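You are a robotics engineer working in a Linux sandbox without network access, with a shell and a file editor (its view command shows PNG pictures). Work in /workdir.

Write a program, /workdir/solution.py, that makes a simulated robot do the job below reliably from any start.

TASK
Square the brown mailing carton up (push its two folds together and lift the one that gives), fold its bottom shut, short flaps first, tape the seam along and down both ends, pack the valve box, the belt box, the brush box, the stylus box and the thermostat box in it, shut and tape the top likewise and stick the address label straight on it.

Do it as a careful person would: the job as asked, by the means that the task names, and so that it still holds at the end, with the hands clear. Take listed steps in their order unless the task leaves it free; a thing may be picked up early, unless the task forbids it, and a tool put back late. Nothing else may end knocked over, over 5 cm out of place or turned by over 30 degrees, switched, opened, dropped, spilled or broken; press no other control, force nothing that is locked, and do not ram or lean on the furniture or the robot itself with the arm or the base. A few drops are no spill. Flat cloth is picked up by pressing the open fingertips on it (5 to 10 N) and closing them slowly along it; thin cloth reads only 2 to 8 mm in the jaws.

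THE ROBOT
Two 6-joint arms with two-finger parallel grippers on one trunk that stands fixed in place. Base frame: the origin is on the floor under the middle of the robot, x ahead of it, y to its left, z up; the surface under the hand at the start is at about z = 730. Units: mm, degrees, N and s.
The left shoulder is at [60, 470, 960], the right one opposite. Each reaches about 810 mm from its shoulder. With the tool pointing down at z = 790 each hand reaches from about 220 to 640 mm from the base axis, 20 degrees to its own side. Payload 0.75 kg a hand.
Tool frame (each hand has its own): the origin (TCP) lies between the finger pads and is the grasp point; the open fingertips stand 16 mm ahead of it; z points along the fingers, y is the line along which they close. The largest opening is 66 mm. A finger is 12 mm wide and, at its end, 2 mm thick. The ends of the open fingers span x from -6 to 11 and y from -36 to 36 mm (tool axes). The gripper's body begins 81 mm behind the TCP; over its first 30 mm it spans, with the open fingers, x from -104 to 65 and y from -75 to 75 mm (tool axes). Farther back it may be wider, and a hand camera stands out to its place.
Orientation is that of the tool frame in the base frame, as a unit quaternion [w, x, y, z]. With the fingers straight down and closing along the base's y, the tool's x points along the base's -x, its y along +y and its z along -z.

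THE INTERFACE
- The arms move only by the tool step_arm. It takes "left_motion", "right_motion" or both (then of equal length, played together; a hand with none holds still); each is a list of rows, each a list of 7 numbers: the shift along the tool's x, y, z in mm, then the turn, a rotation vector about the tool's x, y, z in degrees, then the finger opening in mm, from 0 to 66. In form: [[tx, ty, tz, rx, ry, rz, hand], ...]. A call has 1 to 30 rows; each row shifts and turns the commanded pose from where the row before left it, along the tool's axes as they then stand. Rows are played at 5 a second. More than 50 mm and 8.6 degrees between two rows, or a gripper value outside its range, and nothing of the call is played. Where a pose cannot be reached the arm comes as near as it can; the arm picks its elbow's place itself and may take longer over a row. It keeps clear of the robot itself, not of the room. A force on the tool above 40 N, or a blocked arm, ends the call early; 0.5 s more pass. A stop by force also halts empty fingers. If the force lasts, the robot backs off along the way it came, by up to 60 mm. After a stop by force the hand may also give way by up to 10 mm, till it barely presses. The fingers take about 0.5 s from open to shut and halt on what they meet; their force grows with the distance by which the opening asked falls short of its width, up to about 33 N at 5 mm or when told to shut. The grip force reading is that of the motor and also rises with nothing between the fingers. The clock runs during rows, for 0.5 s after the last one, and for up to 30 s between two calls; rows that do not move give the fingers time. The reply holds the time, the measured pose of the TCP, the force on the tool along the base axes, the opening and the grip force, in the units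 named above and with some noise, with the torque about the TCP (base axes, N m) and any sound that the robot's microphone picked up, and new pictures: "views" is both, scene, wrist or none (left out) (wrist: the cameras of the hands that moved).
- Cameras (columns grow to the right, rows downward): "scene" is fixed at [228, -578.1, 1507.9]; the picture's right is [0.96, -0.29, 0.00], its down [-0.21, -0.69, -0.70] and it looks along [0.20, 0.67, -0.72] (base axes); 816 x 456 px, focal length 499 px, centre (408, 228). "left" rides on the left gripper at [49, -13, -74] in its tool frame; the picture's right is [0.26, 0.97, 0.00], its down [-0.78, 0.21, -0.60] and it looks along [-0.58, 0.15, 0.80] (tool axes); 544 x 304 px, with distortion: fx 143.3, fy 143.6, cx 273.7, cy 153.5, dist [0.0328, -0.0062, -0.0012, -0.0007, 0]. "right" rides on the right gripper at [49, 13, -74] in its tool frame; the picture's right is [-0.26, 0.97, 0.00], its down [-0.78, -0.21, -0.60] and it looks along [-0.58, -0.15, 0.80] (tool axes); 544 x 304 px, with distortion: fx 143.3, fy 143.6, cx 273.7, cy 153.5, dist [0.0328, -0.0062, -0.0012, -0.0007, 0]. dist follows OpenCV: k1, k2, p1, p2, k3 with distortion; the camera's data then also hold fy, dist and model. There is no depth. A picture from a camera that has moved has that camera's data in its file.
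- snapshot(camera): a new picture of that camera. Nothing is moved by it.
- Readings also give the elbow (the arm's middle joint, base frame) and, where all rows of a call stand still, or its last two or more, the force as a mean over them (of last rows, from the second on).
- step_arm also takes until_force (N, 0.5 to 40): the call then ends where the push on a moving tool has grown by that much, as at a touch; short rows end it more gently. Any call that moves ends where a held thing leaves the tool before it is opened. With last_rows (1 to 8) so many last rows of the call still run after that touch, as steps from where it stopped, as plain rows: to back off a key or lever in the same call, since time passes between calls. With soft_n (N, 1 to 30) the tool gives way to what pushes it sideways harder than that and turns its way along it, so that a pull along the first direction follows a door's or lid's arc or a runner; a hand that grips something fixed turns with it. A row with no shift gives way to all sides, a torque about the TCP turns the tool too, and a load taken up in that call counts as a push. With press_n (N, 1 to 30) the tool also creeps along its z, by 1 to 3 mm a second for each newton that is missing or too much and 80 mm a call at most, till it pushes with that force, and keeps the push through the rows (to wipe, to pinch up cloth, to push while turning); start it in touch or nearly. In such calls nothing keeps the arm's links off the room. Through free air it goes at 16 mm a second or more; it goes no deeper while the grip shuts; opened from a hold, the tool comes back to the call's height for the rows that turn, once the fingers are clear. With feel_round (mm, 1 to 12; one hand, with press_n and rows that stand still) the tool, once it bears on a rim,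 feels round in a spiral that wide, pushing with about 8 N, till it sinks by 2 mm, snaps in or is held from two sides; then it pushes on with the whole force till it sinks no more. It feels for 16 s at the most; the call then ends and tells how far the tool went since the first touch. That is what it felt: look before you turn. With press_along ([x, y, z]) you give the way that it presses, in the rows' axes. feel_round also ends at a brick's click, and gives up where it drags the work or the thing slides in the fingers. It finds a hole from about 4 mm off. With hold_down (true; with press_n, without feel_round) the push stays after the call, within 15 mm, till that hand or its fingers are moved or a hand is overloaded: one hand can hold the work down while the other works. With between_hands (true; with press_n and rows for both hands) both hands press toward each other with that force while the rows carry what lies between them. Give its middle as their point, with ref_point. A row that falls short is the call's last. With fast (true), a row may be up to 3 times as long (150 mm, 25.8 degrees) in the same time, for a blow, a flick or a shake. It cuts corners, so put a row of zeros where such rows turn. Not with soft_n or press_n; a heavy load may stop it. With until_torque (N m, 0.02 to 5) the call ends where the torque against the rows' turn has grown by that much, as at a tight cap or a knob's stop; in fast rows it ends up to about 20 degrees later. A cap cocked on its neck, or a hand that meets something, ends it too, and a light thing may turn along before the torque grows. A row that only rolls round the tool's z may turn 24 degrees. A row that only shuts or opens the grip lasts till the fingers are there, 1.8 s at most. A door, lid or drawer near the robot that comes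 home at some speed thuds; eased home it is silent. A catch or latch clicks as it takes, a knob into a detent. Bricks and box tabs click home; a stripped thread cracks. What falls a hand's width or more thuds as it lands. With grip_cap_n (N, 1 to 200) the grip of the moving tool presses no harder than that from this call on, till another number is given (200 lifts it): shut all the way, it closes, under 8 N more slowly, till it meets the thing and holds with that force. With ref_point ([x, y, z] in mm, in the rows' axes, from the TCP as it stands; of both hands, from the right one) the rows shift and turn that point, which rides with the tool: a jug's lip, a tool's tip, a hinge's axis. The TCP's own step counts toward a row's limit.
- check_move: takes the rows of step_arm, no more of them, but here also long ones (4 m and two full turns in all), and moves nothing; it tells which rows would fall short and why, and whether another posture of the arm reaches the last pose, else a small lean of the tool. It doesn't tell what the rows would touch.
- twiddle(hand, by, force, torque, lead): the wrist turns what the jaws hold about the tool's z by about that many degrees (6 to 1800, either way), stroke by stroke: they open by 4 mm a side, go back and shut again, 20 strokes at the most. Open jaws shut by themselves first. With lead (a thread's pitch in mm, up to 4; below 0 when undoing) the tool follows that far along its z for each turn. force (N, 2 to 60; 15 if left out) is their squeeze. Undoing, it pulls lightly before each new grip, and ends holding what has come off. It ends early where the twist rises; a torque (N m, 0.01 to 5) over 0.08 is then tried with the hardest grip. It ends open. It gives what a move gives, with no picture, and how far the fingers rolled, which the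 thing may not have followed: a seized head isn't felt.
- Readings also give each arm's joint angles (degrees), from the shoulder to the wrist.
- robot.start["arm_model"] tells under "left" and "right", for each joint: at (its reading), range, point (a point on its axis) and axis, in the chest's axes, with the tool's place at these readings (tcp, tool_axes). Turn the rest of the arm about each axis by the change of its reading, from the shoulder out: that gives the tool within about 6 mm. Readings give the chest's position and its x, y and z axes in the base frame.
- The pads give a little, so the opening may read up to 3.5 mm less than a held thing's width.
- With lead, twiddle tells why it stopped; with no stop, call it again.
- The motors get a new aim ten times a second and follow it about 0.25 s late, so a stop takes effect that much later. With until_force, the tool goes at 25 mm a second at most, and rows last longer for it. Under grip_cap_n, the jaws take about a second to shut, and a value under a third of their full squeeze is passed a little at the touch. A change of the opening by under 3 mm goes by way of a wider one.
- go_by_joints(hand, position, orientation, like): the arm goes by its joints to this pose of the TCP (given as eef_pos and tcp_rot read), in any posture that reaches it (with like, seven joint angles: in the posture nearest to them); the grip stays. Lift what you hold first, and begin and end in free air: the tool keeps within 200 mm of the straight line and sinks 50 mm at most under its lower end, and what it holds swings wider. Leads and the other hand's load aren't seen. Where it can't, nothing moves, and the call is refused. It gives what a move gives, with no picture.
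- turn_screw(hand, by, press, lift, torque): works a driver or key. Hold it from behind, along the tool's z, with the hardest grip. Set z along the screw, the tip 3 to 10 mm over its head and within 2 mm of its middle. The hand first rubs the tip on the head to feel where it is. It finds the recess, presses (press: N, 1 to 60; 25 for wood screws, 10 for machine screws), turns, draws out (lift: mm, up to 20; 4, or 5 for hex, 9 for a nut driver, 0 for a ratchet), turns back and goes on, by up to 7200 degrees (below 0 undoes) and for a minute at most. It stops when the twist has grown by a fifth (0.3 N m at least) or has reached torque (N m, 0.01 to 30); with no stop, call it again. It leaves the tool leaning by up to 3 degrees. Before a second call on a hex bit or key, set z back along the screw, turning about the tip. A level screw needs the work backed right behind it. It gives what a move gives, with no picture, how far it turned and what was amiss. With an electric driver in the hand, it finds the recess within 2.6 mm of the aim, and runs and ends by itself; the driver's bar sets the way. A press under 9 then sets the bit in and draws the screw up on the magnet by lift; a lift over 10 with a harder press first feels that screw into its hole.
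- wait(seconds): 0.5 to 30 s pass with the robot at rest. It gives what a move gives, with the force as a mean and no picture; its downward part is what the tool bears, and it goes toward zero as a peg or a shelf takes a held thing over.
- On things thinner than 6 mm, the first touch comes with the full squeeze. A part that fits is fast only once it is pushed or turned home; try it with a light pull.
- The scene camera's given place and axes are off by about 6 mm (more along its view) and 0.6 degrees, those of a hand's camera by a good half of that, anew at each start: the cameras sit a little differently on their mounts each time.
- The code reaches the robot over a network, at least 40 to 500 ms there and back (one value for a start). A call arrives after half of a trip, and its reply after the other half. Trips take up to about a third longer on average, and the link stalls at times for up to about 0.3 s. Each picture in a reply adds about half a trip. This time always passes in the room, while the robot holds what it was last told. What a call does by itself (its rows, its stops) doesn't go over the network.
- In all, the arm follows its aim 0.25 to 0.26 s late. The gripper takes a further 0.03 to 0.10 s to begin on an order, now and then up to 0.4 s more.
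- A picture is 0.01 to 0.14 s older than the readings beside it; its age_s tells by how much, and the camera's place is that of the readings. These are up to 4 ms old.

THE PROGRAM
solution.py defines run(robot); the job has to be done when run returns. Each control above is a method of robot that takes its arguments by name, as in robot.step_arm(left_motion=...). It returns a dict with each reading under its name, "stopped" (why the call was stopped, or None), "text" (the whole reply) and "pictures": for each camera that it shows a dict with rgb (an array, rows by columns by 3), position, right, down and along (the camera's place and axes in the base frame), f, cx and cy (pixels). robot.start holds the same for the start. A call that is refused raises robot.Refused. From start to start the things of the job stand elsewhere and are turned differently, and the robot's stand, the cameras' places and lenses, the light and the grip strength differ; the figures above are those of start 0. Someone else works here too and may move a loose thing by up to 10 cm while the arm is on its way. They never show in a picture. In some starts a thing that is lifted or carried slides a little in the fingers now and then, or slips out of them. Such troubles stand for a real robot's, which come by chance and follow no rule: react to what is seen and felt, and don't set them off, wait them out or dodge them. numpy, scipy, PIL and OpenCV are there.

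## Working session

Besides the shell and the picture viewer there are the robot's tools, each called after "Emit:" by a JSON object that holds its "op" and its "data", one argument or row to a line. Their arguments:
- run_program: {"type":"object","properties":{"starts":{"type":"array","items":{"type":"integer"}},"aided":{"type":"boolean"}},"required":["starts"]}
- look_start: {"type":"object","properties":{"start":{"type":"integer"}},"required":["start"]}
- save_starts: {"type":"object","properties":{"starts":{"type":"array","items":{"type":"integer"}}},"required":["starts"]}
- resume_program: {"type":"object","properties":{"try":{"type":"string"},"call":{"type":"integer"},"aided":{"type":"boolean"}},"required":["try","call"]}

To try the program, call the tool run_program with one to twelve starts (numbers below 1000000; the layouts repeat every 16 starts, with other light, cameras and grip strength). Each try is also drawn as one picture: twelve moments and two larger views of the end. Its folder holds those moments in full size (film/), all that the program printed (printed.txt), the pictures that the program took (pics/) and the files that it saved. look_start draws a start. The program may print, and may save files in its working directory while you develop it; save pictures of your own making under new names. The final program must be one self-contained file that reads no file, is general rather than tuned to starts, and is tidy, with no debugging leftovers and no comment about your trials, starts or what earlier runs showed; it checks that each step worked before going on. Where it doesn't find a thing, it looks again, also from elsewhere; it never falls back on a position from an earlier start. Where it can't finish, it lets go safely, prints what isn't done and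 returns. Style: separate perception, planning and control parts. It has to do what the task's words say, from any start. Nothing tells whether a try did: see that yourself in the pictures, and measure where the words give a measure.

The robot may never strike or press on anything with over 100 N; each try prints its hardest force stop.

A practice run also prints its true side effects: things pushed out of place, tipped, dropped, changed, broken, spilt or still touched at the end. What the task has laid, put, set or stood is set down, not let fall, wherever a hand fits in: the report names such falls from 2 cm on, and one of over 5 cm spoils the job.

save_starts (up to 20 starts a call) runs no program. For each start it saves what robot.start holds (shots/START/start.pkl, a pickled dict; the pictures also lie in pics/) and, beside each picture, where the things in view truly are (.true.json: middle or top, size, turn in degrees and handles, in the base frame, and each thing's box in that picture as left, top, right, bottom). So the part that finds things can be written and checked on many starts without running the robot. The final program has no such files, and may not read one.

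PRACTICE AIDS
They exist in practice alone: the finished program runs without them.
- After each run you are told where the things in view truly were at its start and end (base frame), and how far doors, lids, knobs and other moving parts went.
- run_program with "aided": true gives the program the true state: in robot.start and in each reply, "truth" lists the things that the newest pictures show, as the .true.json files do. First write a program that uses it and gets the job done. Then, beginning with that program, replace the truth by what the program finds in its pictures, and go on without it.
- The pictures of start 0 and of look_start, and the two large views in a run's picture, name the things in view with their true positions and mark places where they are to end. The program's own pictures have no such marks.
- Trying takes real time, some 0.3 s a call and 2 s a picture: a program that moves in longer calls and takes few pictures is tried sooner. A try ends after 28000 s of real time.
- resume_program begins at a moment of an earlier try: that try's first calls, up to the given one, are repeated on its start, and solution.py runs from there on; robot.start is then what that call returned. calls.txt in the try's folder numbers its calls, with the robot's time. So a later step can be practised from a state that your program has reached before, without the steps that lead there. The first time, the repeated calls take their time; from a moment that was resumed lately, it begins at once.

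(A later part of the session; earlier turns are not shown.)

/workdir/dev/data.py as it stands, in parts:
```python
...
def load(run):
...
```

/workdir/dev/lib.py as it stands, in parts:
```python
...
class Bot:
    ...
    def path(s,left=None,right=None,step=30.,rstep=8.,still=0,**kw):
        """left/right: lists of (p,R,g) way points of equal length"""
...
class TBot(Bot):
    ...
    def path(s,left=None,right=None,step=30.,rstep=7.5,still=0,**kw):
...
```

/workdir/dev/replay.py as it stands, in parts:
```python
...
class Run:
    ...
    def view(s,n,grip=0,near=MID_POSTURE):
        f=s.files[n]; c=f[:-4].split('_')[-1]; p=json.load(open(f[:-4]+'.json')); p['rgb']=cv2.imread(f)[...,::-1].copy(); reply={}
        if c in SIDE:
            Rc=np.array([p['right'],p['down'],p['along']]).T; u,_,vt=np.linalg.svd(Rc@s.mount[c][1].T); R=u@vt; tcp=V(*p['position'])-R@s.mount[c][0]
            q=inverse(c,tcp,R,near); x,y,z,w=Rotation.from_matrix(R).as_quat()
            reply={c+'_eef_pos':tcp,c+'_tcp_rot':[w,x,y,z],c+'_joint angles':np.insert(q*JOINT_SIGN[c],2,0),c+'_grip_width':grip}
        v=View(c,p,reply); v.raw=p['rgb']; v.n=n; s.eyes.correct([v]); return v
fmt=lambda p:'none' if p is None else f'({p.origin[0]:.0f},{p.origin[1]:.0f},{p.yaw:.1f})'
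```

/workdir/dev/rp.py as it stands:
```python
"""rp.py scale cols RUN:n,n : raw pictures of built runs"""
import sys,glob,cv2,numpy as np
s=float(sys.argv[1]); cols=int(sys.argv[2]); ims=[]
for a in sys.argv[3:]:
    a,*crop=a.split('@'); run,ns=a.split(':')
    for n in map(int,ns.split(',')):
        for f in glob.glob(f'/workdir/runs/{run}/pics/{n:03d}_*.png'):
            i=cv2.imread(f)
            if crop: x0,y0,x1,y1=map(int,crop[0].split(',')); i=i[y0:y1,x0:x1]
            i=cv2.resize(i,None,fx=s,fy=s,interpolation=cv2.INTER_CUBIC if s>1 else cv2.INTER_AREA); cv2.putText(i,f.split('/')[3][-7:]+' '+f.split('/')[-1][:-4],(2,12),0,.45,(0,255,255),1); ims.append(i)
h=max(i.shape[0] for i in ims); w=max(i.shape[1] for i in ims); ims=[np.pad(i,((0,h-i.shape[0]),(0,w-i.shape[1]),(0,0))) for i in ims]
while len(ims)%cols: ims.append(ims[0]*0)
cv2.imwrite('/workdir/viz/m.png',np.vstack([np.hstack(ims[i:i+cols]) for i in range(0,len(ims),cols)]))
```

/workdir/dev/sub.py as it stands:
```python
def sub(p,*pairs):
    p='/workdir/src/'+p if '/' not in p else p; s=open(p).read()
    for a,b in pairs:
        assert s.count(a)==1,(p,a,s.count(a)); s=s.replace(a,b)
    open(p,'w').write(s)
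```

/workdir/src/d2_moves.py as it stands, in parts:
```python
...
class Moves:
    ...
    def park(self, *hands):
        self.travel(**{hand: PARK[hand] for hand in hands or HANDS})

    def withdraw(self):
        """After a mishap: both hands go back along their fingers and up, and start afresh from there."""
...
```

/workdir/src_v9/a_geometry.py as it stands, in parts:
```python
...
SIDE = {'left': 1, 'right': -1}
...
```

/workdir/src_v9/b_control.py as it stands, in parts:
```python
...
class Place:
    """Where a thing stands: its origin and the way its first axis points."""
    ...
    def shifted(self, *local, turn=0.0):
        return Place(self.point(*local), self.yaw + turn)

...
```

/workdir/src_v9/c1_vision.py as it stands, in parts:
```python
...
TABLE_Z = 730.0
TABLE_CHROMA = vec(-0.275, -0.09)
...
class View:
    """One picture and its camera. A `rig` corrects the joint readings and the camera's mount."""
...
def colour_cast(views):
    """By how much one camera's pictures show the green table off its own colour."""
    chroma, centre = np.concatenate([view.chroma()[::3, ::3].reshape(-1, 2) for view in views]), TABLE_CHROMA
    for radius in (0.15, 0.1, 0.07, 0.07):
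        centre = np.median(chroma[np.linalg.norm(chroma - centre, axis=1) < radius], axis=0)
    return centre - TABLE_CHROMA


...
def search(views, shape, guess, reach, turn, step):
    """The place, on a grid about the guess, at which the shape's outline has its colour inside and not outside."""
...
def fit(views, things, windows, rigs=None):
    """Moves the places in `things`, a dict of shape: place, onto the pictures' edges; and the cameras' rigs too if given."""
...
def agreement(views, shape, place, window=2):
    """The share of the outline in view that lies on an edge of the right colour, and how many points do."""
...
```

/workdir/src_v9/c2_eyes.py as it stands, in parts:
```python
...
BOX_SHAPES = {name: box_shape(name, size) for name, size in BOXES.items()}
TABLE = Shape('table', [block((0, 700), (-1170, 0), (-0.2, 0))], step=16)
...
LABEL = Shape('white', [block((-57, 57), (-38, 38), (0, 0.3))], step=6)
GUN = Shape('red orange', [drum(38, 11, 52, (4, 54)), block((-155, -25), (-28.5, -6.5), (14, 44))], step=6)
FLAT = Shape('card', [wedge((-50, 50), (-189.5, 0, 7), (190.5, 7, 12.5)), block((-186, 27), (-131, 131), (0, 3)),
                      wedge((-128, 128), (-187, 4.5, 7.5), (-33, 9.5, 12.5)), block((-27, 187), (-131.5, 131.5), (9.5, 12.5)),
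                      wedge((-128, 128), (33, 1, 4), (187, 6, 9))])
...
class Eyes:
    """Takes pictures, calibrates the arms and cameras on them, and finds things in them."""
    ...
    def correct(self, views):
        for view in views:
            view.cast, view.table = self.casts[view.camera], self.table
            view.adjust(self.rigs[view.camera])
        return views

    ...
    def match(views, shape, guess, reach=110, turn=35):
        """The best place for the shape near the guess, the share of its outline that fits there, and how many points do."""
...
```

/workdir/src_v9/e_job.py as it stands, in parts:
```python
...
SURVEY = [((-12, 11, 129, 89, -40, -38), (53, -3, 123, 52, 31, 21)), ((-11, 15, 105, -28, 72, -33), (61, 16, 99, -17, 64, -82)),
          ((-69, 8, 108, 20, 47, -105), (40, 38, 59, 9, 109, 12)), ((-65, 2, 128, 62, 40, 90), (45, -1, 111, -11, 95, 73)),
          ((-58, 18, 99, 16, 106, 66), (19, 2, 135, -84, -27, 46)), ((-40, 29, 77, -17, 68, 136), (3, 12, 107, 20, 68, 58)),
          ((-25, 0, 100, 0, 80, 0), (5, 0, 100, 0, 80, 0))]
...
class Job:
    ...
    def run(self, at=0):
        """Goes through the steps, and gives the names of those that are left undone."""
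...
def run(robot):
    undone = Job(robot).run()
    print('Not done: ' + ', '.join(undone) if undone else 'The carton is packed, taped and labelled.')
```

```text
truly, parts that move: brown mailing carton left bottom flap turns from 90 (shut) to 0 (open) degrees: 0 at the start, 0 to 157.3 on the way, 89.8 at the end; brown mailing carton front bottom flap turns from 90 (shut) to 0 (open) degrees: 0 at the start, -57.4 to 90.6 on the way, 90 at the end; brown mailing carton back bottom flap turns from 90 (shut) to 0 (open) degrees: 0 at the start, -61.6 to 90.4 on the way, 90 at the end; brown mailing carton left wall turns from 90 (shut) to 0 (open) degrees: 2 at the start, 2 to 110.9 on the way, 87.7 at the end; brown mailing carton right bottom flap turns from 90 (shut) to 0 (open) degrees: -0 at the start, -0 to 152.9 on the way, 89.7 at the end; brown mailing carton back wall turns from 90 (shut) to 0 (open) degrees: 178 at the start, 45 to 178 on the way, 92.3 at the end; brown mailing carton right wall turns from 90 (shut) to 0 (open) degrees: 2 at the start, 2 to 135 on the way, 87.7 at the end; brown mailing carton left top flap turns from 90 (shut) to 0 (open) degrees: 0 at the start, 0 to 130.8 on the way, 89.9 at the end
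The carton is packed, taped and labelled.

start 103: the program crashed; ended at 810 s after 396 calls; force stops 0; side effects: none; picture: runs/082_start103/film.png
truly, at the start (base frame, mm): brown mailing carton middle [490.0, 105.0, 732.0], turned -90.0 degrees; valve box middle [430.0, 458.0, 758.0], turned 98.0 degrees; brown mailing carton inside top [445.0, 105.0, 813.0], turned -90.0 degrees; belt box middle [543.0, 484.0, 751.0], turned 98.0 degrees; brush box middle [451.0, 337.0, 753.0], turned 98.0 degrees; stylus box middle [562.0, 386.0, 750.0], turned 98.0 degrees; thermostat box middle [559.0, 300.0, 755.0], turned 98.0 degrees; address label middle [659.0, -230.0, 805.0], turned -90.0 degrees; brown mailing carton back bottom flap middle [399.0, -55.0, 741.0], turned to 0.0 degrees (shut 90.0, open 0.0); brown mailing carton back wall middle [490.0, -55.0, 741.0], turned to 178.0 degrees (shut 90.0, open 0.0); order board middle [506.0, 390.0, 734.0], turned 8.0 degrees; brown mailing carton front bottom flap middle [399.0, 105.0, 732.0], turned to 0.0 degrees (shut 90.0, open 0.0); brown mailing carton left bottom flap middle [403.0, 135.0, 738.0], turned to 0.0 degrees (shut 90.0, open 0.0); brown mailing carton left wall middle [490.0, 135.0, 738.0], turned to 2.0 degrees (shut 90.0, open 0.0); brown mailing carton back top flap middle [581.0, -55.0, 741.0], turned to 0.0 degrees (shut 90.0, open 0.0); brown mailing carton left top flap middle [577.0, 135.0, 738.0], turned to 0.0 degrees (shut 90.0, open 0.0)
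truly, at the end (base frame, mm): valve box middle [430.0, 458.0, 758.0], turned 98.0 degrees; brown mailing carton inside top [445.0, 105.0, 813.0], turned -90.0 degrees; belt box middle [543.0, 484.0, 751.0], turned 98.0 degrees; brush box middle [451.0, 337.0, 753.0], turned 98.0 degrees; stylus box middle [562.0, 386.0, 750.0], turned 98.0 degrees; thermostat box middle [559.0, 300.0, 755.0], turned 98.0 degrees; address label middle [659.0, -230.0, 805.0], turned -90.0 degrees
truly, parts that move: brown mailing carton back bottom flap turns from 90 (shut) to 0 (open) degrees: 0 at the start, 0 to 0 on the way, 0 at the end; brown mailing carton back wall turns from 90 (shut) to 0 (open) degrees: 178 at the start, 178 to 178 on the way, 178 at the end; brown mailing carton front bottom flap turns from 90 (shut) to 0 (open) degrees: 0 at the start, 0 to 0 on the way, 0 at the end; brown mailing carton left bottom flap turns from 90 (shut) to 0 (open) degrees: 0 at the start, 0 to 0 on the way, 0 at the end; brown mailing carton left wall turns from 90 (shut) to 0 (open) degrees: 2 at the start, 2 to 2 on the way, 2 at the end; brown mailing carton back top flap turns from 90 (shut) to 0 (open) degrees: 0 at the start, 0 to 0 on the way, 0 at the end; brown mailing carton left top flap turns from 90 (shut) to 0 (open) degrees: 0 at the start, 0 to 0 on the way, 0 at the end; brown mailing carton front top flap turns from 90 (shut) to 0 (open) degrees: 0 at the start, 0 to 0 on the way, 0 at the end
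s/numpy/_core/_methods.py:136: RuntimeWarning: invalid value encountered in divide
  ret = um.true_divide(
Trouble with "find the things": not all things of the job are to be seen
Trouble with "find the things": not all things of the job are to be seen
Trouble with "find the things": not all things of the job are to be seen
Trouble with "find the things": not all things of the job are to be seen
Trouble with "find the things": not all things of the job are to be seen
Trouble with "find the things": not all things of the job are to be seen
Traceback (most recent call last):
  File "solution.py", line 1943, in run
    step()
    ~~~~^^
  File "solution.py", line 1699, in survey
    raise Trouble('not all things of the job are to be seen')
<run_path>.Trouble: not all things of the job are to be seen

During handling of the above exception, another exception occurred:

Traceback (most recent call last):
  File "solution.py", line 1958, in run
    undone = Job(robot).run()
  File "solution.py", line 1950, in run
    self.moves.give_up()
    ~~~~~~~~~~~~~~~~~~^^
  File "solution.py", line 1109, in give_up
    self.park()
    ~~~~~~~~~^^
  File "solution.py", line 1069, in park
    self.travel(**{hand: PARK[hand] for hand in hands or HANDS})
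    ~~~~~~~~~~~^^^^^^^^^^^^^^^^^^^^^^^^^^^^^^^^^^^^^^^^^^^^^^^^^
  File "solution.py", line 1052, in travel
    for leg in self.room.route({hand: arm.q for hand, arm in self.body.arms.items()}, goals):
               ~~~~~~~~~~~~~~~^^^^^^^^^^^^^^^^^^^^^^^^^^^^^^^^^^^^^^^^^^^^^^^^^^^^^^^^^^^^^^
  File "solution.py", line 1002, in route
    ends, options = [(end, self.leeway(goals, **end)) for end in (starts, {**starts, **goals})], []
                           ~~~~~~~~~~~^^^^^^^^^^^^^^
  File "solution.py", line 982, in leeway
    return min(self.gap(np.vstack([clouds[hand] for hand in moving])),
               ~~~~~~~~^^^^^^^^^^^^^^^^^^^^^^^^^^^^^^^^^^^^^^^^^^^^^^
  File "solution.py", line 972, in gap
    solids = self.blocks() + ([self.carton] if self.carton else [])
             ~~~~~~~~~~~^^
  File "solution.py", line 921, in blocks
    (things[TABLE], (415, -820, -50), (700, -200, 60)),                 # the cluttered back of the table
     ~~~~~~^^^^^^^
KeyError: <<run_path>.Shape object at 0x7f8bde7ad010>
```

```bash
cd /workdir/dev; cat ../runs/082_start103/printed.txt | head -12; ls ../runs/082_start103/pics | grep png | sort -n | head -24 | paste -sd' '; sed -n '/def calibrate/,/^    def [a-z_]*(self.*:$/p' ../src/c2_eyes.py | head -5; sed -n 140,200p ../src/c2_eyes.py; cat t66.py; cat replay.py | head -60
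```

```text
numpy/_core/fromnumeric.py:3860: RuntimeWarning: Mean of empty slice.
  return _methods._mean(a, axis=axis, dtype=dtype,
numpy/_core/_methods.py:136: RuntimeWarning: invalid value encountered in divide
  ret = um.true_divide(
Trouble with "find the things": not all things of the job are to be seen
Trouble with "find the things": not all things of the job are to be seen
Trouble with "find the things": not all things of the job are to be seen
Trouble with "find the things": not all things of the job are to be seen
Trouble with "find the things": not all things of the job are to be seen
Trouble with "find the things": not all things of the job are to be seen
Traceback (most recent call last):
  File "solution.py", line 1943, in run
000_left.png 000_right.png 000_scene.png 006_left.png 007_right.png 011_left.png 012_right.png 016_left.png 017_right.png 022_left.png 023_right.png 027_left.png 028_right.png 032_left.png 033_right.png 037_left.png 038_right.png 040_scene.png 044_left.png 045_right.png 049_left.png 050_right.png 054_left.png 055_right.png
    def calibrate(self, views):
        """Works out the joint offsets and camera mounts together with the places of all things. None if one is missing."""
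        self.casts = {camera: colour_cast([view for view in views if view.camera == camera]) for camera in self.rigs}
        self.correct(views)
        left, right = ([view for view in views if view.camera == hand] for hand in SIDE)
        path = np.array([s for s in range(-148, 149, 4) if abs(abs(s) - 113.5) > 4], float)
        on_top = np.abs(path) < 113.5
        points = rim.origin + np.stack([path.clip(-113.5, 113.5), 0 * path, np.minimum(115 - np.abs(path), 1.5)], 1) @ rim.R.T
        normals = np.where(on_top[:, None], Z, np.sign(path)[:, None] * rim.R[:, 0])
        seen, taped = np.zeros((2, len(path)), bool)
        for view in views:
            pixels, sight = view.project(points + np.multiply.outer([-50, 0, 50], rim.R[:, 1])[:, None]), view.pose[0] - points
            clear = (sample(view.clear, pixels[1]) > 0.99) & ((sight * normals).sum(1) > 0.2 * np.linalg.norm(sight, axis=1))
            near, middle, far = np.linalg.norm(sample(view.chroma().astype(np.float32), pixels), axis=2)
            seen |= clear
            taped |= clear & (middle > np.maximum(near, far) + 0.06)
        return min(taped[part].sum() / max(seen[part].sum(), 3) for part in (on_top, path < -113.5, path > 113.5))

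    def held_gun(self, tcp, axes, grip):
        """How far the held gun's roll lies off its place, along the gun's nominal `axes`, with its point `grip` at the TCP.
        None if the right hand's camera does not show the roll."""
        view, = self.shoot('right')
        shifts, score = block(range(-15, 45), [0], range(-26, 20)), 0
        for radius, paint, sign in (32.5, 'red', 1), (36.5, 'tape', 1), (50, 'tape', 1), (54, 'tape', -1):
            arc = np.array([vec(38, 11, 54) + radius * heading(angle) for angle in range(90, 271, 5)]) - grip
            score += sign * sample(view.paint(paint), view.project(tcp + (arc + shifts[:, None]) @ axes.T)).sum(1)
        return shifts[score.argmax()] if score.max() > 18 else None

    def calibrate(self, views):
        """Works out the joint offsets and camera mounts together with the places of all things. None if one is missing."""
        self.casts = {camera: colour_cast([view for view in views if view.camera == camera]) for camera in self.rigs}
        self.correct(views)
        left, right = ([view for view in views if view.camera == hand] for hand in SIDE)
        things = {FLAT: search(views, FLAT, Place((400, -40, TABLE_Z), -92), 160, 45, 22),
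                  TABLE: search(views, TABLE, Place((240, 567, TABLE_Z), 0), 130, 0, 20)}
        fit(views, things, (20, 16, 12, 8, 6, 4), self.rigs)
        self.correct(views)
        table = things[TABLE]
        things[LABEL] = self.find(right, LABEL, table.shifted(340, -840, 75), 130, 45, 0.4)
        things[GUN] = self.find(right, GUN, table.shifted(220, -990, 0), 140, 60, 0.4)
        for shape in BOX_SHAPES.values():
            things[shape] = self.find(left, shape, table.shifted(210, -200, 9), 190, 90, 0.4)
        if None in things.values():
            return None
        middle = np.mean([things[shape].point(0, 0, -9) for shape in BOX_SHAPES.values()], axis=0)
        things[BOARD] = self.match(views, BOARD, Place(middle, things[BOX_SHAPES['valve']].yaw + 90), 25, 10)[0]
        fit(views, things, (5, 3, 2, 2), self.rigs)
        self.table = things[TABLE]
        self.correct(views)
        return things if min(agreement(side, FLAT, things[FLAT])[0] for side in (left, right)) > 0.5 else None
from replay import *
from endon import groups
import inspect
def bare(views,rim):
    path = np.array([s for s in range(-160, 161, 4)], float)
    on_top = np.abs(path) < 113.5
    points = rim.origin + np.stack([path.clip(-113.5, 113.5), 0 * path, np.minimum(115 - np.abs(path), 1.5)], 1) @ rim.R.T
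    normals = np.where(on_top[:, None], Z, np.sign(path)[:, None] * rim.R[:, 0]); best=np.full(len(path),np.nan)
    for view in views:
        pixels, sight = view.project(points + np.multiply.outer([-50, 0, 50], rim.R[:, 1])[:, None]), view.pose[0] - points
        clear = (sample(view.clear, pixels[1]) > 0.99) & ((sight * normals).sum(1) > 0.2 * np.linalg.norm(sight, axis=1))
        near, middle, far = np.linalg.norm(sample(view.chroma().astype(np.float32), pixels), axis=2)
        best=np.fmax(best,np.where(clear,middle-np.maximum(near,far),np.nan))
    return ''.join(('|' if abs(abs(s)-114)<2.5 and abs(s)<114 else '')+(' ' if np.isnan(b) else '.' if b<.05 else ':' if b<.1 else str(min(int(b*10),9))) for s,b in zip(path,best))
for run in sys.argv[1:]:
    r=Run(run); G=groups(run); guess=Place((385,-30,730),-57)
    for a,b,g in G:
        for pair in g:
            vs=[r.view(n) for n in pair]; best=None
            h=HEAD_RIM if a<400 and not(a>380) else FOOT_RIM
            form=dict(rim=h,skew=0,left=90,right=90,near=90,far=90); s=r.eyes.carton(vs,form,guess,60,20)
            if not s: print(run,pair,'none'); continue
            guess=s[0]; rim=guess.shifted(0,0,h); print(run[-2:],pair[0],'%.2f'%Eyes.taped(vs,rim),bare(vs,rim),flush=True)
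"""Views of a built run, rebuilt from its saved pictures."""
import sys; sys.path.insert(0,'/workdir/dev')
from data import *
import json,re
class Run:
    def __init__(s,run):
        s.run=run; st=run.split('start')[1]; S=pickle.load(open(f'/workdir/shots/{st}/start.pkl','rb')); s.S=S
        s.mount={c:View(c,S['pictures'][c],S).mount for c in SIDE}
        s.files={int(f.split('/')[-1][:-4].split('_')[0]):f for f in glob.glob(f'/workdir/runs/{run}/pics/*.png')}
        s.truth={t['name']:t for f in glob.glob(f'/workdir/shots/{st}/pics/*.true.json') for t in (lambda j:j if isinstance(j,list) else j.get('things',[]))(json.load(open(f)))}
        s.eyes=Eyes(None); ns=sorted(n for n in s.files if n); s.ns=ns
        ck=f'/workdir/runs/{run}/cal.pkl'
        if os.path.exists(ck): s.eyes.rigs,s.eyes.casts,s.eyes.table,th=pickle.load(open(ck,'rb'))
        else:
            views=[s.view(n,0,V(*SURVEY[k//2][k%2]) if k<14 else None) for k,n in enumerate(ns[:15])]
            t=s.eyes.calibrate(views); th=[t[k] for k in (FLAT,TABLE,BOARD,LABEL,GUN)]
            pickle.dump((s.eyes.rigs,s.eyes.casts,s.eyes.table,th),open(ck,'wb'))
        s.things=dict(zip((FLAT,TABLE,BOARD,LABEL,GUN),th))
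    def view(s,n,grip=0,near=MID_POSTURE):
        f=s.files[n]; c=f[:-4].split('_')[-1]; p=json.load(open(f[:-4]+'.json')); p['rgb']=cv2.imread(f)[...,::-1].copy(); reply={}
        if c in SIDE:
            Rc=np.array([p['right'],p['down'],p['along']]).T; u,_,vt=np.linalg.svd(Rc@s.mount[c][1].T); R=u@vt; tcp=V(*p['position'])-R@s.mount[c][0]
            q=inverse(c,tcp,R,near); x,y,z,w=Rotation.from_matrix(R).as_quat()
            reply={c+'_eef_pos':tcp,c+'_tcp_rot':[w,x,y,z],c+'_joint angles':np.insert(q*JOINT_SIGN[c],2,0),c+'_grip_width':grip}
        v=View(c,p,reply); v.raw=p['rgb']; v.n=n; s.eyes.correct([v]); return v
fmt=lambda p:'none' if p is None else f'({p.origin[0]:.0f},{p.origin[1]:.0f},{p.yaw:.1f})'
```

Emit:
{"op": "save_starts", "data": {
  "starts": [103]
}}

```text
shots/103: start.pkl, pics/000_scene.true.json, pics/000_right.true.json, pics/000_left.true.json
```

```bash
cd /workdir/dev; sed -n 1,135p ../src/c2_eyes.py; sed -n '/def give_up/,/^$/p;/def let_go/,/^$/p;/def park/,/^$/p' ../src/d2_moves.py
```

```text
# ======================================================================================
# Perception, part 2: the things of the job. Their frames lie on the table unless told otherwise
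# ======================================================================================

BOXES = {'valve': (104, 38, 38), 'belt': (84, 55, 24), 'brush': (66, 42, 28), 'stylus': (50, 36, 22), 'thermostat': (46, 46, 32)}
BOX_PAINTS = {'valve': 'red', 'belt': 'blue', 'brush': 'green', 'stylus': 'yellow', 'thermostat': 'orange'}


def box_shape(name, size):
    return Shape(BOX_PAINTS[name] + ' white', [block((-0.5, 0.5), (-0.5, 0.5), (0, 1)) * size], step=5)


BOX_SHAPES = {name: box_shape(name, size) for name, size in BOXES.items()}
TABLE = Shape('table', [block((0, 700), (-1170, 0), (-0.2, 0))], step=16)
BOARD = Shape('card', [block((-100, 100), (-150, 150), (0, 9))])
LABEL = Shape('white', [block((-57, 57), (-38, 38), (0, 0.3))], step=6)
GUN = Shape('red orange', [drum(38, 11, 52, (4, 54)), block((-155, -25), (-28.5, -6.5), (14, 44))], step=6)
FLAT = Shape('card', [wedge((-50, 50), (-189.5, 0, 7), (190.5, 7, 12.5)), block((-186, 27), (-131, 131), (0, 3)),
                      wedge((-128, 128), (-187, 4.5, 7.5), (-33, 9.5, 12.5)), block((-27, 187), (-131.5, 131.5), (9.5, 12.5)),
                      wedge((-128, 128), (33, 1, 4), (187, 6, 9))])

# The erected carton: u runs along its length from its left end to its right one. The rims are the long flaps' hinges.
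HEAD_RIM, FOOT_RIM = 182.0, 103.0
CARTON_PAINT = 'card orange'
SPREADS = {'skew': 20, 'near': 90, 'far': 90}


def lying(skew):
    """The opened carton on its front wall, with the end walls leaning to the right by this angle."""
    c, s = cos_sin(skew)
    walls = (-80 * s, 0), (80 * s, 3 + 163 * c)
    return [np.vstack([block((shift - 112, shift + 112), (-130, 130), [z]) for shift, z in walls])]


def standing(rim, skew, left, right, near, far):
    """The carton on its top flaps or on its bottom. The upper flaps are at 0 degrees when upright and at 90 when shut."""
    c, s = cos_sin(skew)
    along, across = 113 * X, 83 * vec(s, c, 0)
    solids = [np.array([a * along + b * across + z * Z for a in (-1, 1) for b in (-1, 1) for z in (0, rim)])]
    for angle, middle, hinge in (left, -along, across), (right, along, across), (near, -across, along), (far, across, along):
        inward = unit(cross(Z, hinge)) * -np.sign(cross(Z, hinge) @ middle)
        c, s = cos_sin(angle)
        solids.append(np.array([middle + rim * Z + a * hinge + b * (c * Z + s * inward) + t * (c * inward - s * Z)
                                for a in (-0.97, 0.97) for b in (0, 79) for t in (0, 3)]))
    return solids


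def carton_solids(**form):
    return standing(**form) if 'rim' in form else lying(**form)


def carton_shape(form):
    """The carton's shape for its form: no entry when flat, only the skew when opened, and all angles when it stands."""
    return Shape(CARTON_PAINT, carton_solids(**form)) if form else FLAT


class Eyes:
    """Takes pictures, calibrates the arms and cameras on them, and finds things in them."""

    def __init__(self, body):
        self.body, self.table = body, None
        self.rigs = {camera: np.zeros(len(spread)) for camera, spread in RIG_SPREAD.items()}
        self.casts = {camera: np.zeros(2) for camera in RIG_SPREAD}

    def shoot(self, *cameras):
        views = [View(camera, self.body.robot.snapshot(camera=camera)['pictures'][camera], self.body.reply) for camera in cameras]
        return self.correct(views)

    def correct(self, views):
        for view in views:
            view.cast, view.table = self.casts[view.camera], self.table
            view.adjust(self.rigs[view.camera])
        return views

    @staticmethod
    def match(views, shape, guess, reach=110, turn=35):
        """The best place for the shape near the guess, the share of its outline that fits there, and how many points do."""
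        size = max(np.linalg.norm(hull.points[:, :2], axis=1).max() for hull in shape.solids)
        step, results = np.clip(size / 7, 7, 15), []
        for widely in False, True:
            start = search(views, shape, guess, reach, turn, step) if widely else guess
            things = {shape: search(views, shape, start, step, min(turn, np.degrees(3 * step / size)), step / 3)}
            fit(views, things, (6, 4, 3, 2))
            results.append((things[shape], *agreement(views, shape, things[shape])))
            if results[-1][1] > 0.75 and results[-1][2] > 25:
                break
        return max(results, key=lambda result: result[1] * result[2])

    def find(self, views, shape, guess, reach=110, turn=35, share=0.5):
        place, fitting, count = self.match(views, shape, guess, reach, turn)
        return place if fitting >= share and count >= 14 else None

    def stray_box(self, views, name, near):
        """The place and the size, as it lies, of a box that may be anywhere near a place and on any face; or None."""
        a, b, c = BOXES[name]
        near = search(views, Shape(BOX_PAINTS[name], [BOX_SHAPES[name].solids[0].points]), near, 180, 90, 10)
        sizes = sorted({(a, b, c), (a, c, b), (b, c, a)})
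        options = [(*self.match(views, box_shape(name, size), near, 25, 90), size) for size in sizes]
        place, fitting, count, size = max(options, key=lambda o: o[1] * (o[2] >= 14) + 0.1 * (o[3] == BOXES[name]))
        body = place.origin + block(*(np.linspace(-s / 2, s / 2, 9) for s in size[:2]), np.linspace(0, size[2], 3)) @ place.R.T
        coloured = max((sample(view.paint(BOX_PAINTS[name]), view.project(body)) > 0).mean() for view in views)
        return (place, size) if fitting >= 0.5 and count >= 14 and coloured > 0.15 else None

    def carton(self, views, form, guess, reach, turn):
        """The carton's place and angles, given those to be expected, and how well they fit; None if it is not seen so."""
        place = self.match(views, carton_shape(form), guess, reach, turn)[0]
        if form:
            place, form = moulded(views, CARTON_PAINT, carton_solids, place, form, {k: SPREADS[k] for k in SPREADS if k in form})
        shape = carton_shape(form)
        things = {shape: place}
        fit(views, things, (3, 2))
        fitting, count = agreement(views, shape, things[shape])
        return (things[shape], form, fitting) if fitting >= 0.55 and count >= 40 else None

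    def likeliest(self, views, options, reach, turn):
        """Of several (place, form) that the carton may have, the best fitting: its place and angles as seen, and the form."""
        found = []
        for guess, form in options:
            seen = self.carton(views, form, guess, reach, turn)
            if seen:
                found.append((seen[2] + 0.08 * (form is options[0][1]), seen[:2], form))
                if seen[2] > 0.72:
                    break
        return max(found, key=lambda f: f[0])[1:] if found else None

    def confirm(self, views, shape, place, within):
        """The place refined on these pictures, or None if they show that the thing is not about there."""
        seen, fitting, count = self.match(views, shape, place, within - 2, within / 2.4)
        gap = seen.gap(place, min(shape.high[0], 120))
        return seen if gap < within and fitting >= (0.3 if gap < 14 else 0.5) else None

    @staticmethod
    def shows(views, paint, points):
        """Whether these points, as far as they are in view, have this colour."""
        return sum(sample(view.paint(paint), view.project(points)).sum() for view in views) >= 0
    def park(self, *hands):
        self.travel(**{hand: PARK[hand] for hand in hands or HANDS})

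    def let_go(self):
        """After a mishap: frees the hands, and puts back what they still hold."""
        body = self.body
        self.withdraw()
        self.box_lost |= self.box_from is not None and body.width('left') <= 15
        for _ in range(3):
            try:
                if self.gun_held and body.width('right') > 15:
                    self.park('left')
                    self.put_gun_back()
                if self.box_from and body.width('left') > 15:
                    self.put_box_back()
                break
            except Trouble:
                self.withdraw()
        self.gun_held, self.box_from = False, None
        self.carrying('left')
        self.carrying('right')

    def give_up(self):
        """Leaves a label that is still in the fingers on its feeder, and clears the hands."""
        try:
            if self.label_held:
                feeder = self.room.things[LABEL].way((-43, 0, 8), pointing(0, 20, 90))
                self.approach(right=feeder.moved(120 * Z))
                self.body.move(right=[feeder, feeder.moved(grip=20)], speed=10, still=2)
                self.body.move(right=[feeder.moved(-40 * feeder.R[:, 2]), feeder.moved(120 * Z - 40 * feeder.R[:, 2])], speed=10)
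            self.park()
        except Trouble:
            self.withdraw()
```

```bash
cd /workdir/dev; cat > t94.py <<'E'
import sys,time; sys.path.insert(0,'/workdir/dev')
from replay import *
import replay
class R2(Run):
    def __init__(s,run):
        s.run=run; st=run.split('start')[1]; S=pickle.load(open(f'/workdir/shots/{st}/start.pkl','rb'))
        s.mount={c:View(c,S['pictures'][c],S).mount for c in SIDE}
        s.files={int(f.split('/')[-1][:-4].split('_')[0]):f for f in glob.glob(f'/workdir/runs/{run}/pics/*.png')}
        s.eyes=Eyes(None); s.ns=sorted(n for n in s.files if n)
r=R2('082_start103'); e=r.eyes
views=[r.view(n,0,V(*SURVEY[k//2][k%2]) if k<14 else None) for k,n in enumerate(r.ns[:15])]
t=time.time()
e.casts={c:colour_cast([v for v in views if v.camera==c]) for c in e.rigs}; print(e.casts)
e.correct(views)
things={FLAT: search(views, FLAT, Place((400, -40, TABLE_Z), -92), 160, 45, 22),TABLE: search(views, TABLE, Place((240, 567, TABLE_Z), 0), 130, 0, 20)}
print([fmt(p) for p in things.values()],time.time()-t)
fit(views, things, (20, 16, 12, 8, 6, 4), e.rigs); print([fmt(p) for p in things.values()],{k:v.round(1) for k,v in e.rigs.items()})
e.correct(views); table=things[TABLE]
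left,right=([v for v in views if v.camera==h] for h in SIDE)
print([agreement(s,FLAT,things[FLAT]) for s in (left,right)])
for name,vs,sh,g,a,b in [('label',right,LABEL,table.shifted(340,-840,75),130,45),('gun',right,GUN,table.shifted(220,-990,0),140,60)]+[(n,left,s,table.shifted(210,-200,9),190,90) for n,s in BOX_SHAPES.items()]:
    p,f,c=e.match(vs,sh,g,a,b); print(name,fmt(p),f,c)
E
timeout 100 python3 t94.py; python3 rp.py 0.75 4 082_start103:6,7,11,12,16,17,22,23,27,28,32,33,37,38; sed -n '/^def colour_cast/,/^$/p' ../src/c1_vision.py; sed -n 1,120p ../src/c1_vision.py
```

```text
{'left': array([ 0.1, -0.1]), 'right': array([ 0.1, -0.1]), 'scene': array([nan, nan])}
['(400,-40,-92.0)', '(240,567,0.0)'] 1.5814387798309326
['(408,5,-86.1)', '(288,617,-1.1)'] {'left': array([ 1. , -3.7,  2.2, -0.3,  1.6, -1.3, -0.3, -0.6, -0. ,  0.9,  1.9,  4.2]), 'right': array([ 0.7,  3. , -1.8,  0.5, -0.6, -0.9, -0.2,  0.9, -0. , 12.5,  7.5, -1.6]), 'scene': array([0., 0., 0., 0., 0., 0.])}
[(np.float64(0.1598173515981735), np.int64(105)), (np.float64(0.21299638989169675), np.int64(118))]
label (701,-97,32.8) 0.2706766917293233 36
gun (504,-357,6.7) 0.25263157894736843 120
valve (398,466,-81.6) 0.39906103286384975 85
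belt (528,550,-77.4) 0.4015151515151515 53
brush (425,370,-75.2) 0.24074074074074073 39
stylus (556,449,-76.6) 0.5764705882352941 49
thermostat (559,360,-76.0) 0.6052631578947368 46
def colour_cast(views):
    """By how much one camera's pictures show the green table off its own colour."""
    chroma, centre = np.concatenate([view.chroma()[::3, ::3].reshape(-1, 2) for view in views]), TABLE_CHROMA
    for radius in (0.15, 0.1, 0.07, 0.07):
        centre = np.median(chroma[np.linalg.norm(chroma - centre, axis=1) < radius], axis=0)
    return centre - TABLE_CHROMA

# ======================================================================================
# Perception, part 1: solid models of the things are fitted to their outlines in the pictures
# ======================================================================================

TABLE_Z = 730.0
TABLE_CHROMA = vec(-0.275, -0.09)
# Colours in the plane of (log red / green, log blue / green): hue, its leeway, least and greatest saturation.
PAINTS = {'table': (-162, 32, 0.13, 0.45), 'card': (-62, 30, 0.14, 0.52), 'red': (-5, 24, 0.4, 9), 'blue': (135, 30, 0.3, 9),
          'green': (-150, 28, 0.4, 9), 'yellow': (-85, 11, 0.4, 9), 'orange': (-58, 15, 0.55, 9), 'tape': (-58, 20, 0.27, 9)}
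FINGER = np.array([(x, y, z) for z, xs, ys in ((17, (-6, 11), (0, 3)), (-30, (-12, 18), (0, 18)), (-45, (-12, 26), (0, 25)),
                                               (-78, (-20, 26), (0, 22))) for x in xs for y in ys], float)
RIG_SPREAD = {'left': [4] * 6 + [0.35] * 3 + [3] * 3, 'right': [4] * 6 + [0.35] * 3 + [3] * 3, 'scene': [0.6] * 3 + [7] * 3}


def sample(image, pixels):
    """The image's values at an array of pixel places; zero outside it."""
    flat = pixels.reshape(-1, 2).astype(np.float32)
    padded = np.resize(flat, (-(-len(flat) // 1024), 1024, 2))
    values = cv2.remap(image, padded, None, cv2.INTER_LINEAR)
    return values.reshape(-1, *image.shape[2:])[:len(flat)].reshape(*pixels.shape[:-1], *image.shape[2:])


class View:
    """One picture and its camera. A `rig` corrects the joint readings and the camera's mount."""

    def __init__(self, camera, picture, reply):
        self.camera, self.cast, self.table = camera, np.zeros(2), None
        self.rgb = cv2.GaussianBlur(picture['rgb'].astype(np.float32), (0, 0), 0.7)
        self.focal, self.centre = vec(picture['f'], picture.get('fy', picture['f'])), vec(picture['cx'], picture['cy'])
        self.lens = picture.get('dist', np.zeros(5))
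        self.mount = vec(*picture['position']), np.array([picture['right'], picture['down'], picture['along']]).T
        if camera in SIDE:
            self.q, self.opening = read_joints(reply, camera), reply[camera + '_grip_width']
            tcp, R = forward(camera, self.q)
            self.mount = (self.mount[0] - tcp) @ R, R.T @ self.mount[1]
        self.adjust(np.zeros(12))

    def adjust(self, rig):
        """Sets the camera's pose, and masks the hand's own fingers."""
        self.pose, self.maps, self.clear = self.pose_with(rig), {}, np.ones(self.rgb.shape[:2], np.float32)
        if self.camera in SIDE:
            tcp, tool = forward(self.camera, self.q + rig[:6])
            for side in (1, -1):
                finger = tcp + ((FINGER + self.opening / 2 * Y) * (1, side, 1)) @ tool.T
                cv2.fillConvexPoly(self.clear, cv2.convexHull(self.project(finger).astype(np.int32)), 0)
            self.clear = cv2.erode(self.clear, np.ones((9, 9), np.uint8))

    def pose_with(self, rig):
        p, R = self.mount[0] + rig[-3:], rot(rig[-6:-3]) @ self.mount[1]
        if self.camera in SIDE:
            tcp, tool = forward(self.camera, self.q + rig[:6])
            return tcp + tool @ p, tool @ R
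        return p, R

    def project(self, points, pose=None):
        p, R = pose or self.pose
        local = (points - p) @ R
        flat = local[..., :2] / np.maximum(local[..., 2:], 1e-3)
        x, y = np.moveaxis(np.clip(flat, -3, 3), -1, 0)
        k1, k2, p1, p2 = self.lens[:4]
        r2 = np.minimum(x * x + y * y, 6)
        scale = 1 + k1 * r2 + k2 * r2 * r2 + 2 * p1 * y + 2 * p2 * x
        return np.stack([x * scale + p2 * r2, y * scale + p1 * r2], -1) * self.focal + self.centre

    def over_table(self, points):
        """Whether the green table lies behind these points; the wooden floor has the carton's own colour."""
        if self.table is None:
            return np.ones(len(points), bool)
        eye = self.pose[0]
        u, v, _ = self.table.local(eye + (points - eye) * (eye[2] - TABLE_Z) / np.maximum(eye[2] - points[:, 2:], 1)).T
        return (u > 8) & (u < 440) & (v < -8) & (v > -1160)

    def rays(self, pixels):
        """The directions in which these pixels look."""
        flat = bent = (pixels - self.centre) / self.focal
        for _ in range(4):
            r2 = np.minimum((flat ** 2).sum(-1, keepdims=True), 6)
            flat = bent / (1 + self.lens[0] * r2 + self.lens[1] * r2 * r2)
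        return np.insert(flat, 2, 1, axis=-1) @ self.pose[1].T

    def chroma(self):
        level = np.log(self.rgb + 6)
        return level[..., [0, 2]] - level[..., [1]] - self.cast

    def paint(self, names):
        """A map that is 1 where the picture has one of these colours, -1 where it has another and 0 where it can't tell."""
        if names not in self.maps:
            a, b = np.moveaxis(self.chroma(), 2, 0)
            depth, margins = np.hypot(a, b), []
            for name in names.split():
                if name == 'white':
                    margins.append(np.minimum(0.14 - depth, (self.rgb[..., 1] - 95) / 400))
                else:
                    hue, leeway, least, most = PAINTS[name]
                    aside = depth * np.radians(leeway - np.abs(wrap(bearing((a, b)) - hue)))
                    margins.append(np.minimum.reduce([depth - least, most - depth, aside]))
            self.maps[names] = (np.clip(np.max(margins, 0) / 0.05, -1, 1) * self.clear).astype(np.float32)
        return self.maps[names]


def colour_cast(views):
    """By how much one camera's pictures show the green table off its own colour."""
    chroma, centre = np.concatenate([view.chroma()[::3, ::3].reshape(-1, 2) for view in views]), TABLE_CHROMA
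    for radius in (0.15, 0.1, 0.07, 0.07):
        centre = np.median(chroma[np.linalg.norm(chroma - centre, axis=1) < radius], axis=0)
    return centre - TABLE_CHROMA


def block(us, vs, zs):
    return np.array([(u, v, z) for u in us for v in vs for z in zs], float)


def wedge(vs, *ends):
    """A plate whose height changes along u; each end is (u, lower z, upper z)."""
    return np.vstack([block([u], vs, zs) for u, *zs in ends])


def drum(u, v, radius, zs):
    return np.array([vec(u, v, z) + radius * heading(angle) for angle in range(0, 360, 15) for z in zs])

numpy/_core/fromnumeric.py:3860: RuntimeWarning: Mean of empty slice.
  return _methods._mean(a, axis=axis, dtype=dtype,
numpy/_core/_methods.py:136: RuntimeWarning: invalid value encountered in divide
  ret = um.true_divide(
```

View /workdir/viz/m.png

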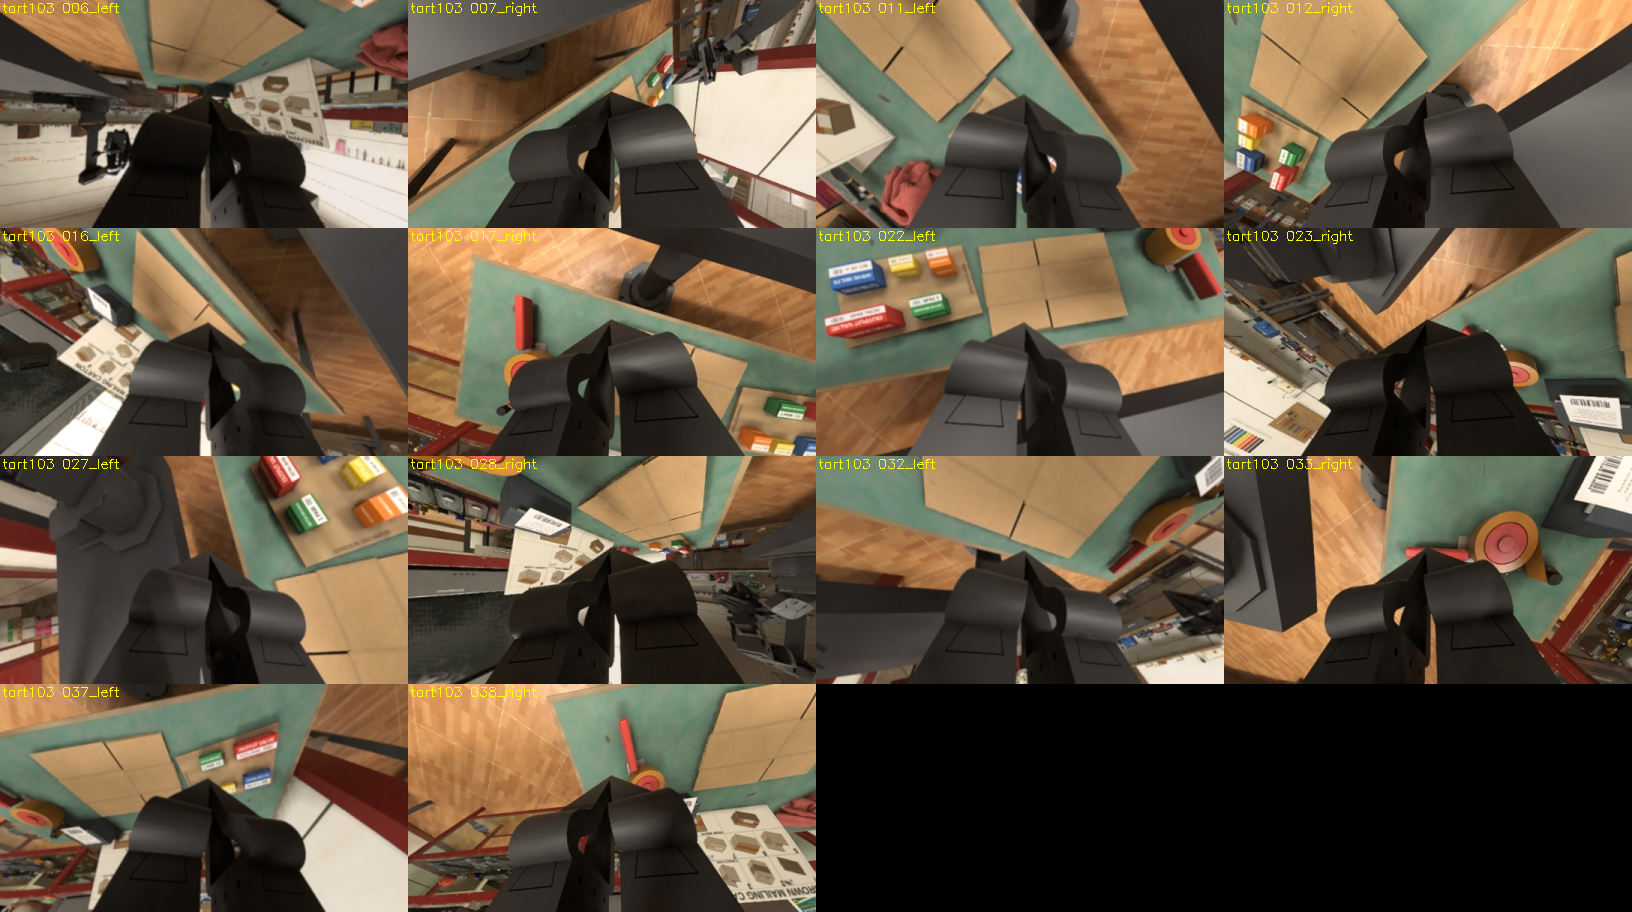

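```bash
cd /workdir/dev; cp /workdir/solution.py /workdir/solution_v10.py; PYTHONPATH=/workdir/dev python3 - <<'E'
from sub import sub
sub('c1_vision.py',("""        centre = np.median(chroma[np.linalg.norm(chroma - centre, axis=1) < radius], axis=0)
""","""        gaps = np.linalg.norm(chroma - centre, axis=1)
        centre = np.median(chroma[gaps <= max(radius, np.quantile(gaps, 0.02))], axis=0)
"""))
sub('d2_moves.py',("""            self.park()
        except Trouble:
            self.withdraw()
""","""            if self.room.things:        # else the hands have not left the air
                self.park()
        except Trouble:
            self.withdraw()
"""))
E
python3 build.py /workdir/solution.py; diff ../solution_v10.py ../solution.py
cat > t95.py <<'E'
import sys; sys.path.insert(0,'/workdir/dev')
from data import *
from multiprocessing import Pool
import warnings; warnings.simplefilter('ignore')
def chroma(f):
    l=np.log(cv2.GaussianBlur(cv2.imread(f)[...,::-1].astype(np.float32),(0,0),0.7)+6); return l[...,[0,2]]-l[...,[1]]
class W:
    def __init__(s,f): s.c=chroma(f)
    def chroma(s): return s.c
def old(views):
    ch,c=np.concatenate([v.chroma()[::3,::3].reshape(-1,2) for v in views]),TABLE_CHROMA
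    for r in (0.15,0.1,0.07,0.07): c=np.median(ch[np.linalg.norm(ch-c,axis=1)<r],axis=0)
    return c-TABLE_CHROMA
def one(d):
    fs=sorted([f for f in glob.glob(d+'/pics/*.png') if not f.split('/')[-1].startswith('000')],key=lambda f:int(f.split('/')[-1].split('_')[0]))[:15]; o=d[-8:]
    for c in('left','right','scene'):
        vs=[W(f) for f in fs if c in f.split('/')[-1]]; a,b=old(vs),colour_cast(vs); o+=f' {c} {b[0]:+.2f},{b[1]:+.2f}'+('' if np.allclose(a,b,atol=1e-6) else f' (OLD {a[0]:+.2f},{a[1]:+.2f})')
    return o
for o in Pool(4).map(one,sorted(glob.glob('/workdir/runs/08[12]_start*')+glob.glob('/workdir/runs/077_start*'))): print(o)
E
timeout 60 python3 t95.py & timeout 60 python3 t94.py; wait; cp ../runs/082_start103/pics/040_scene.png ../viz/m.png; for d in ../runs/082_start*; do echo -n "$(stat -c %y $d/pics/006_left.png 2>/dev/null | cut -c12-19)-$(stat -c %y $d/film.png | cut -c12-19) "; done; echo
```

```text
1961 lines, longest 132
506c506,507
<         centre = np.median(chroma[np.linalg.norm(chroma - centre, axis=1) < radius], axis=0)
---
>         gaps = np.linalg.norm(chroma - centre, axis=1)
>         centre = np.median(chroma[gaps <= max(radius, np.quantile(gaps, 0.02))], axis=0)
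1109c1110,1111
<             self.park()
---
>             if self.room.things:        # else the hands have not left the air
>                 self.park()
_start64 left -0.00,-0.01 right +0.02,+0.01 scene +0.02,-0.02
_start65 left +0.07,-0.05 right +0.05,-0.06 scene +0.04,-0.06
_start66 left -0.02,+0.03 right -0.03,+0.04 scene +0.01,+0.00
_start67 left -0.01,-0.01 right +0.00,-0.00 scene -0.01,+0.10
_start68 left -0.01,-0.02 right +0.03,-0.05 scene +0.05,-0.05
_start69 left -0.04,+0.03 right +0.01,+0.00 scene +0.04,-0.01
_start70 left -0.02,+0.01 right -0.01,-0.02 scene -0.03,-0.01
_start71 left -0.01,+0.04 right -0.05,+0.05 scene -0.02,-0.02
_start74 left -0.02,-0.01 right -0.02,-0.01 scene -0.02,-0.02
_start75 left -0.00,-0.01 right -0.01,+0.00 scene +0.08,-0.03
_start76 left +0.02,-0.00 right -0.04,+0.02 scene +0.00,+0.02
_start79 left +0.02,-0.04 right -0.03,-0.03 scene +0.01,-0.04
_start80 left -0.03,-0.01 right -0.02,-0.00 scene -0.02,-0.02
_start81 left +0.00,+0.03 right +0.03,+0.01 scene +0.02,+0.03
_start82 left -0.02,+0.02 right +0.01,-0.01 scene -0.03,+0.01
_start83 left +0.04,-0.04 right +0.03,-0.03 scene +0.03,-0.04
_start84 left -0.02,+0.01 right -0.02,+0.00 scene -0.05,+0.03
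_start85 left -0.02,+0.02 right +0.02,-0.01 scene +0.01,-0.01
_start86 left -0.06,+0.08 right -0.03,+0.06 scene -0.06,+0.04
_start87 left -0.00,-0.04 right -0.03,-0.02 scene -0.01,-0.01
_start88 left +0.01,-0.02 right +0.00,-0.04 scene +0.04,-0.06
_start89 left -0.01,-0.03 right +0.02,-0.03 scene +0.01,-0.03
_start90 left -0.01,-0.01 right +0.02,-0.02 scene -0.01,+0.00
_start91 left +0.02,+0.01 right -0.03,+0.03 scene -0.00,+0.01
start100 left +0.01,-0.01 right +0.00,-0.02 scene +0.05,-0.05
start101 left -0.01,-0.02 right +0.01,-0.02 scene +0.02,-0.02
start102 left -0.02,-0.03 right +0.00,-0.01 scene -0.02,-0.02
start103 left +0.09,-0.07 right +0.10,-0.10 scene +0.22,-0.13 (OLD +nan,+nan)
_start92 left +0.03,-0.04 right -0.01,-0.02 scene +0.04,-0.05
_start93 left +0.01,+0.03 right +0.01,+0.03 scene +0.02,+0.02
_start94 left +0.01,-0.01 right +0.03,-0.02 scene +0.03,-0.04
_start95 left -0.01,-0.01 right -0.05,+0.02 scene +0.02,-0.01
_start96 left -0.02,+0.01 right +0.02,-0.01 scene -0.01,+0.01
_start97 left +0.02,-0.02 right +0.02,-0.05 scene +0.02,-0.03
_start98 left -0.03,-0.01 right -0.01,-0.02 scene -0.03,+0.00
_start99 left -0.03,+0.03 right -0.04,+0.06 scene -0.02,+0.03
{'left': array([ 0.1, -0.1]), 'right': array([ 0.1, -0.1]), 'scene': array([ 0.2, -0.1])}
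['(488,26,-92.0)', '(320,587,0.0)'] 2.794525623321533
['(492,21,-90.6)', '(320,608,-0.6)'] {'left': array([-1.6, -0. ,  0. ,  2.8, -2.1, -2.5, -0. , -0. , -0. ,  0.3,  0.8, -0.3]), 'right': array([-1.3, -0.2,  0.4,  2.1,  1. , -2.3,  0.1,  0.1, -0. , -2.5, -0.1,  0.9]), 'scene': array([ 0.3,  0. , -0.8,  1.8, -4.1, -1.3])}
[(np.float64(0.9652173913043478), np.int64(666)), (np.float64(0.9071428571428571), np.int64(381))]
label (657,-236,-0.5) 0.8670886075949367 137
gun (513,-364,9.5) 0.6973684210526315 159
valve (435,454,-83.6) 0.8366336633663366 169
belt (549,479,-82.3) 0.7430555555555556 107
brush (455,333,-81.7) 0.7215189873417721 114
stylus (567,381,98.2) 0.7816091954022989 68
thermostat (563,296,-81.4) 0.7894736842105263 75
00:00:00-00:00:00 00:00:00-00:00:00 00:00:00-00:00:00 00:00:00-00:00:00 00:00:00-00:00:00 00:00:00-00:00:00 00:00:00-00:00:00 00:00:00-00:00:00 00:00:00-00:00:00 00:00:00-00:00:00 00:00:00-00:00:00 00:00:00-00:00:00 
```

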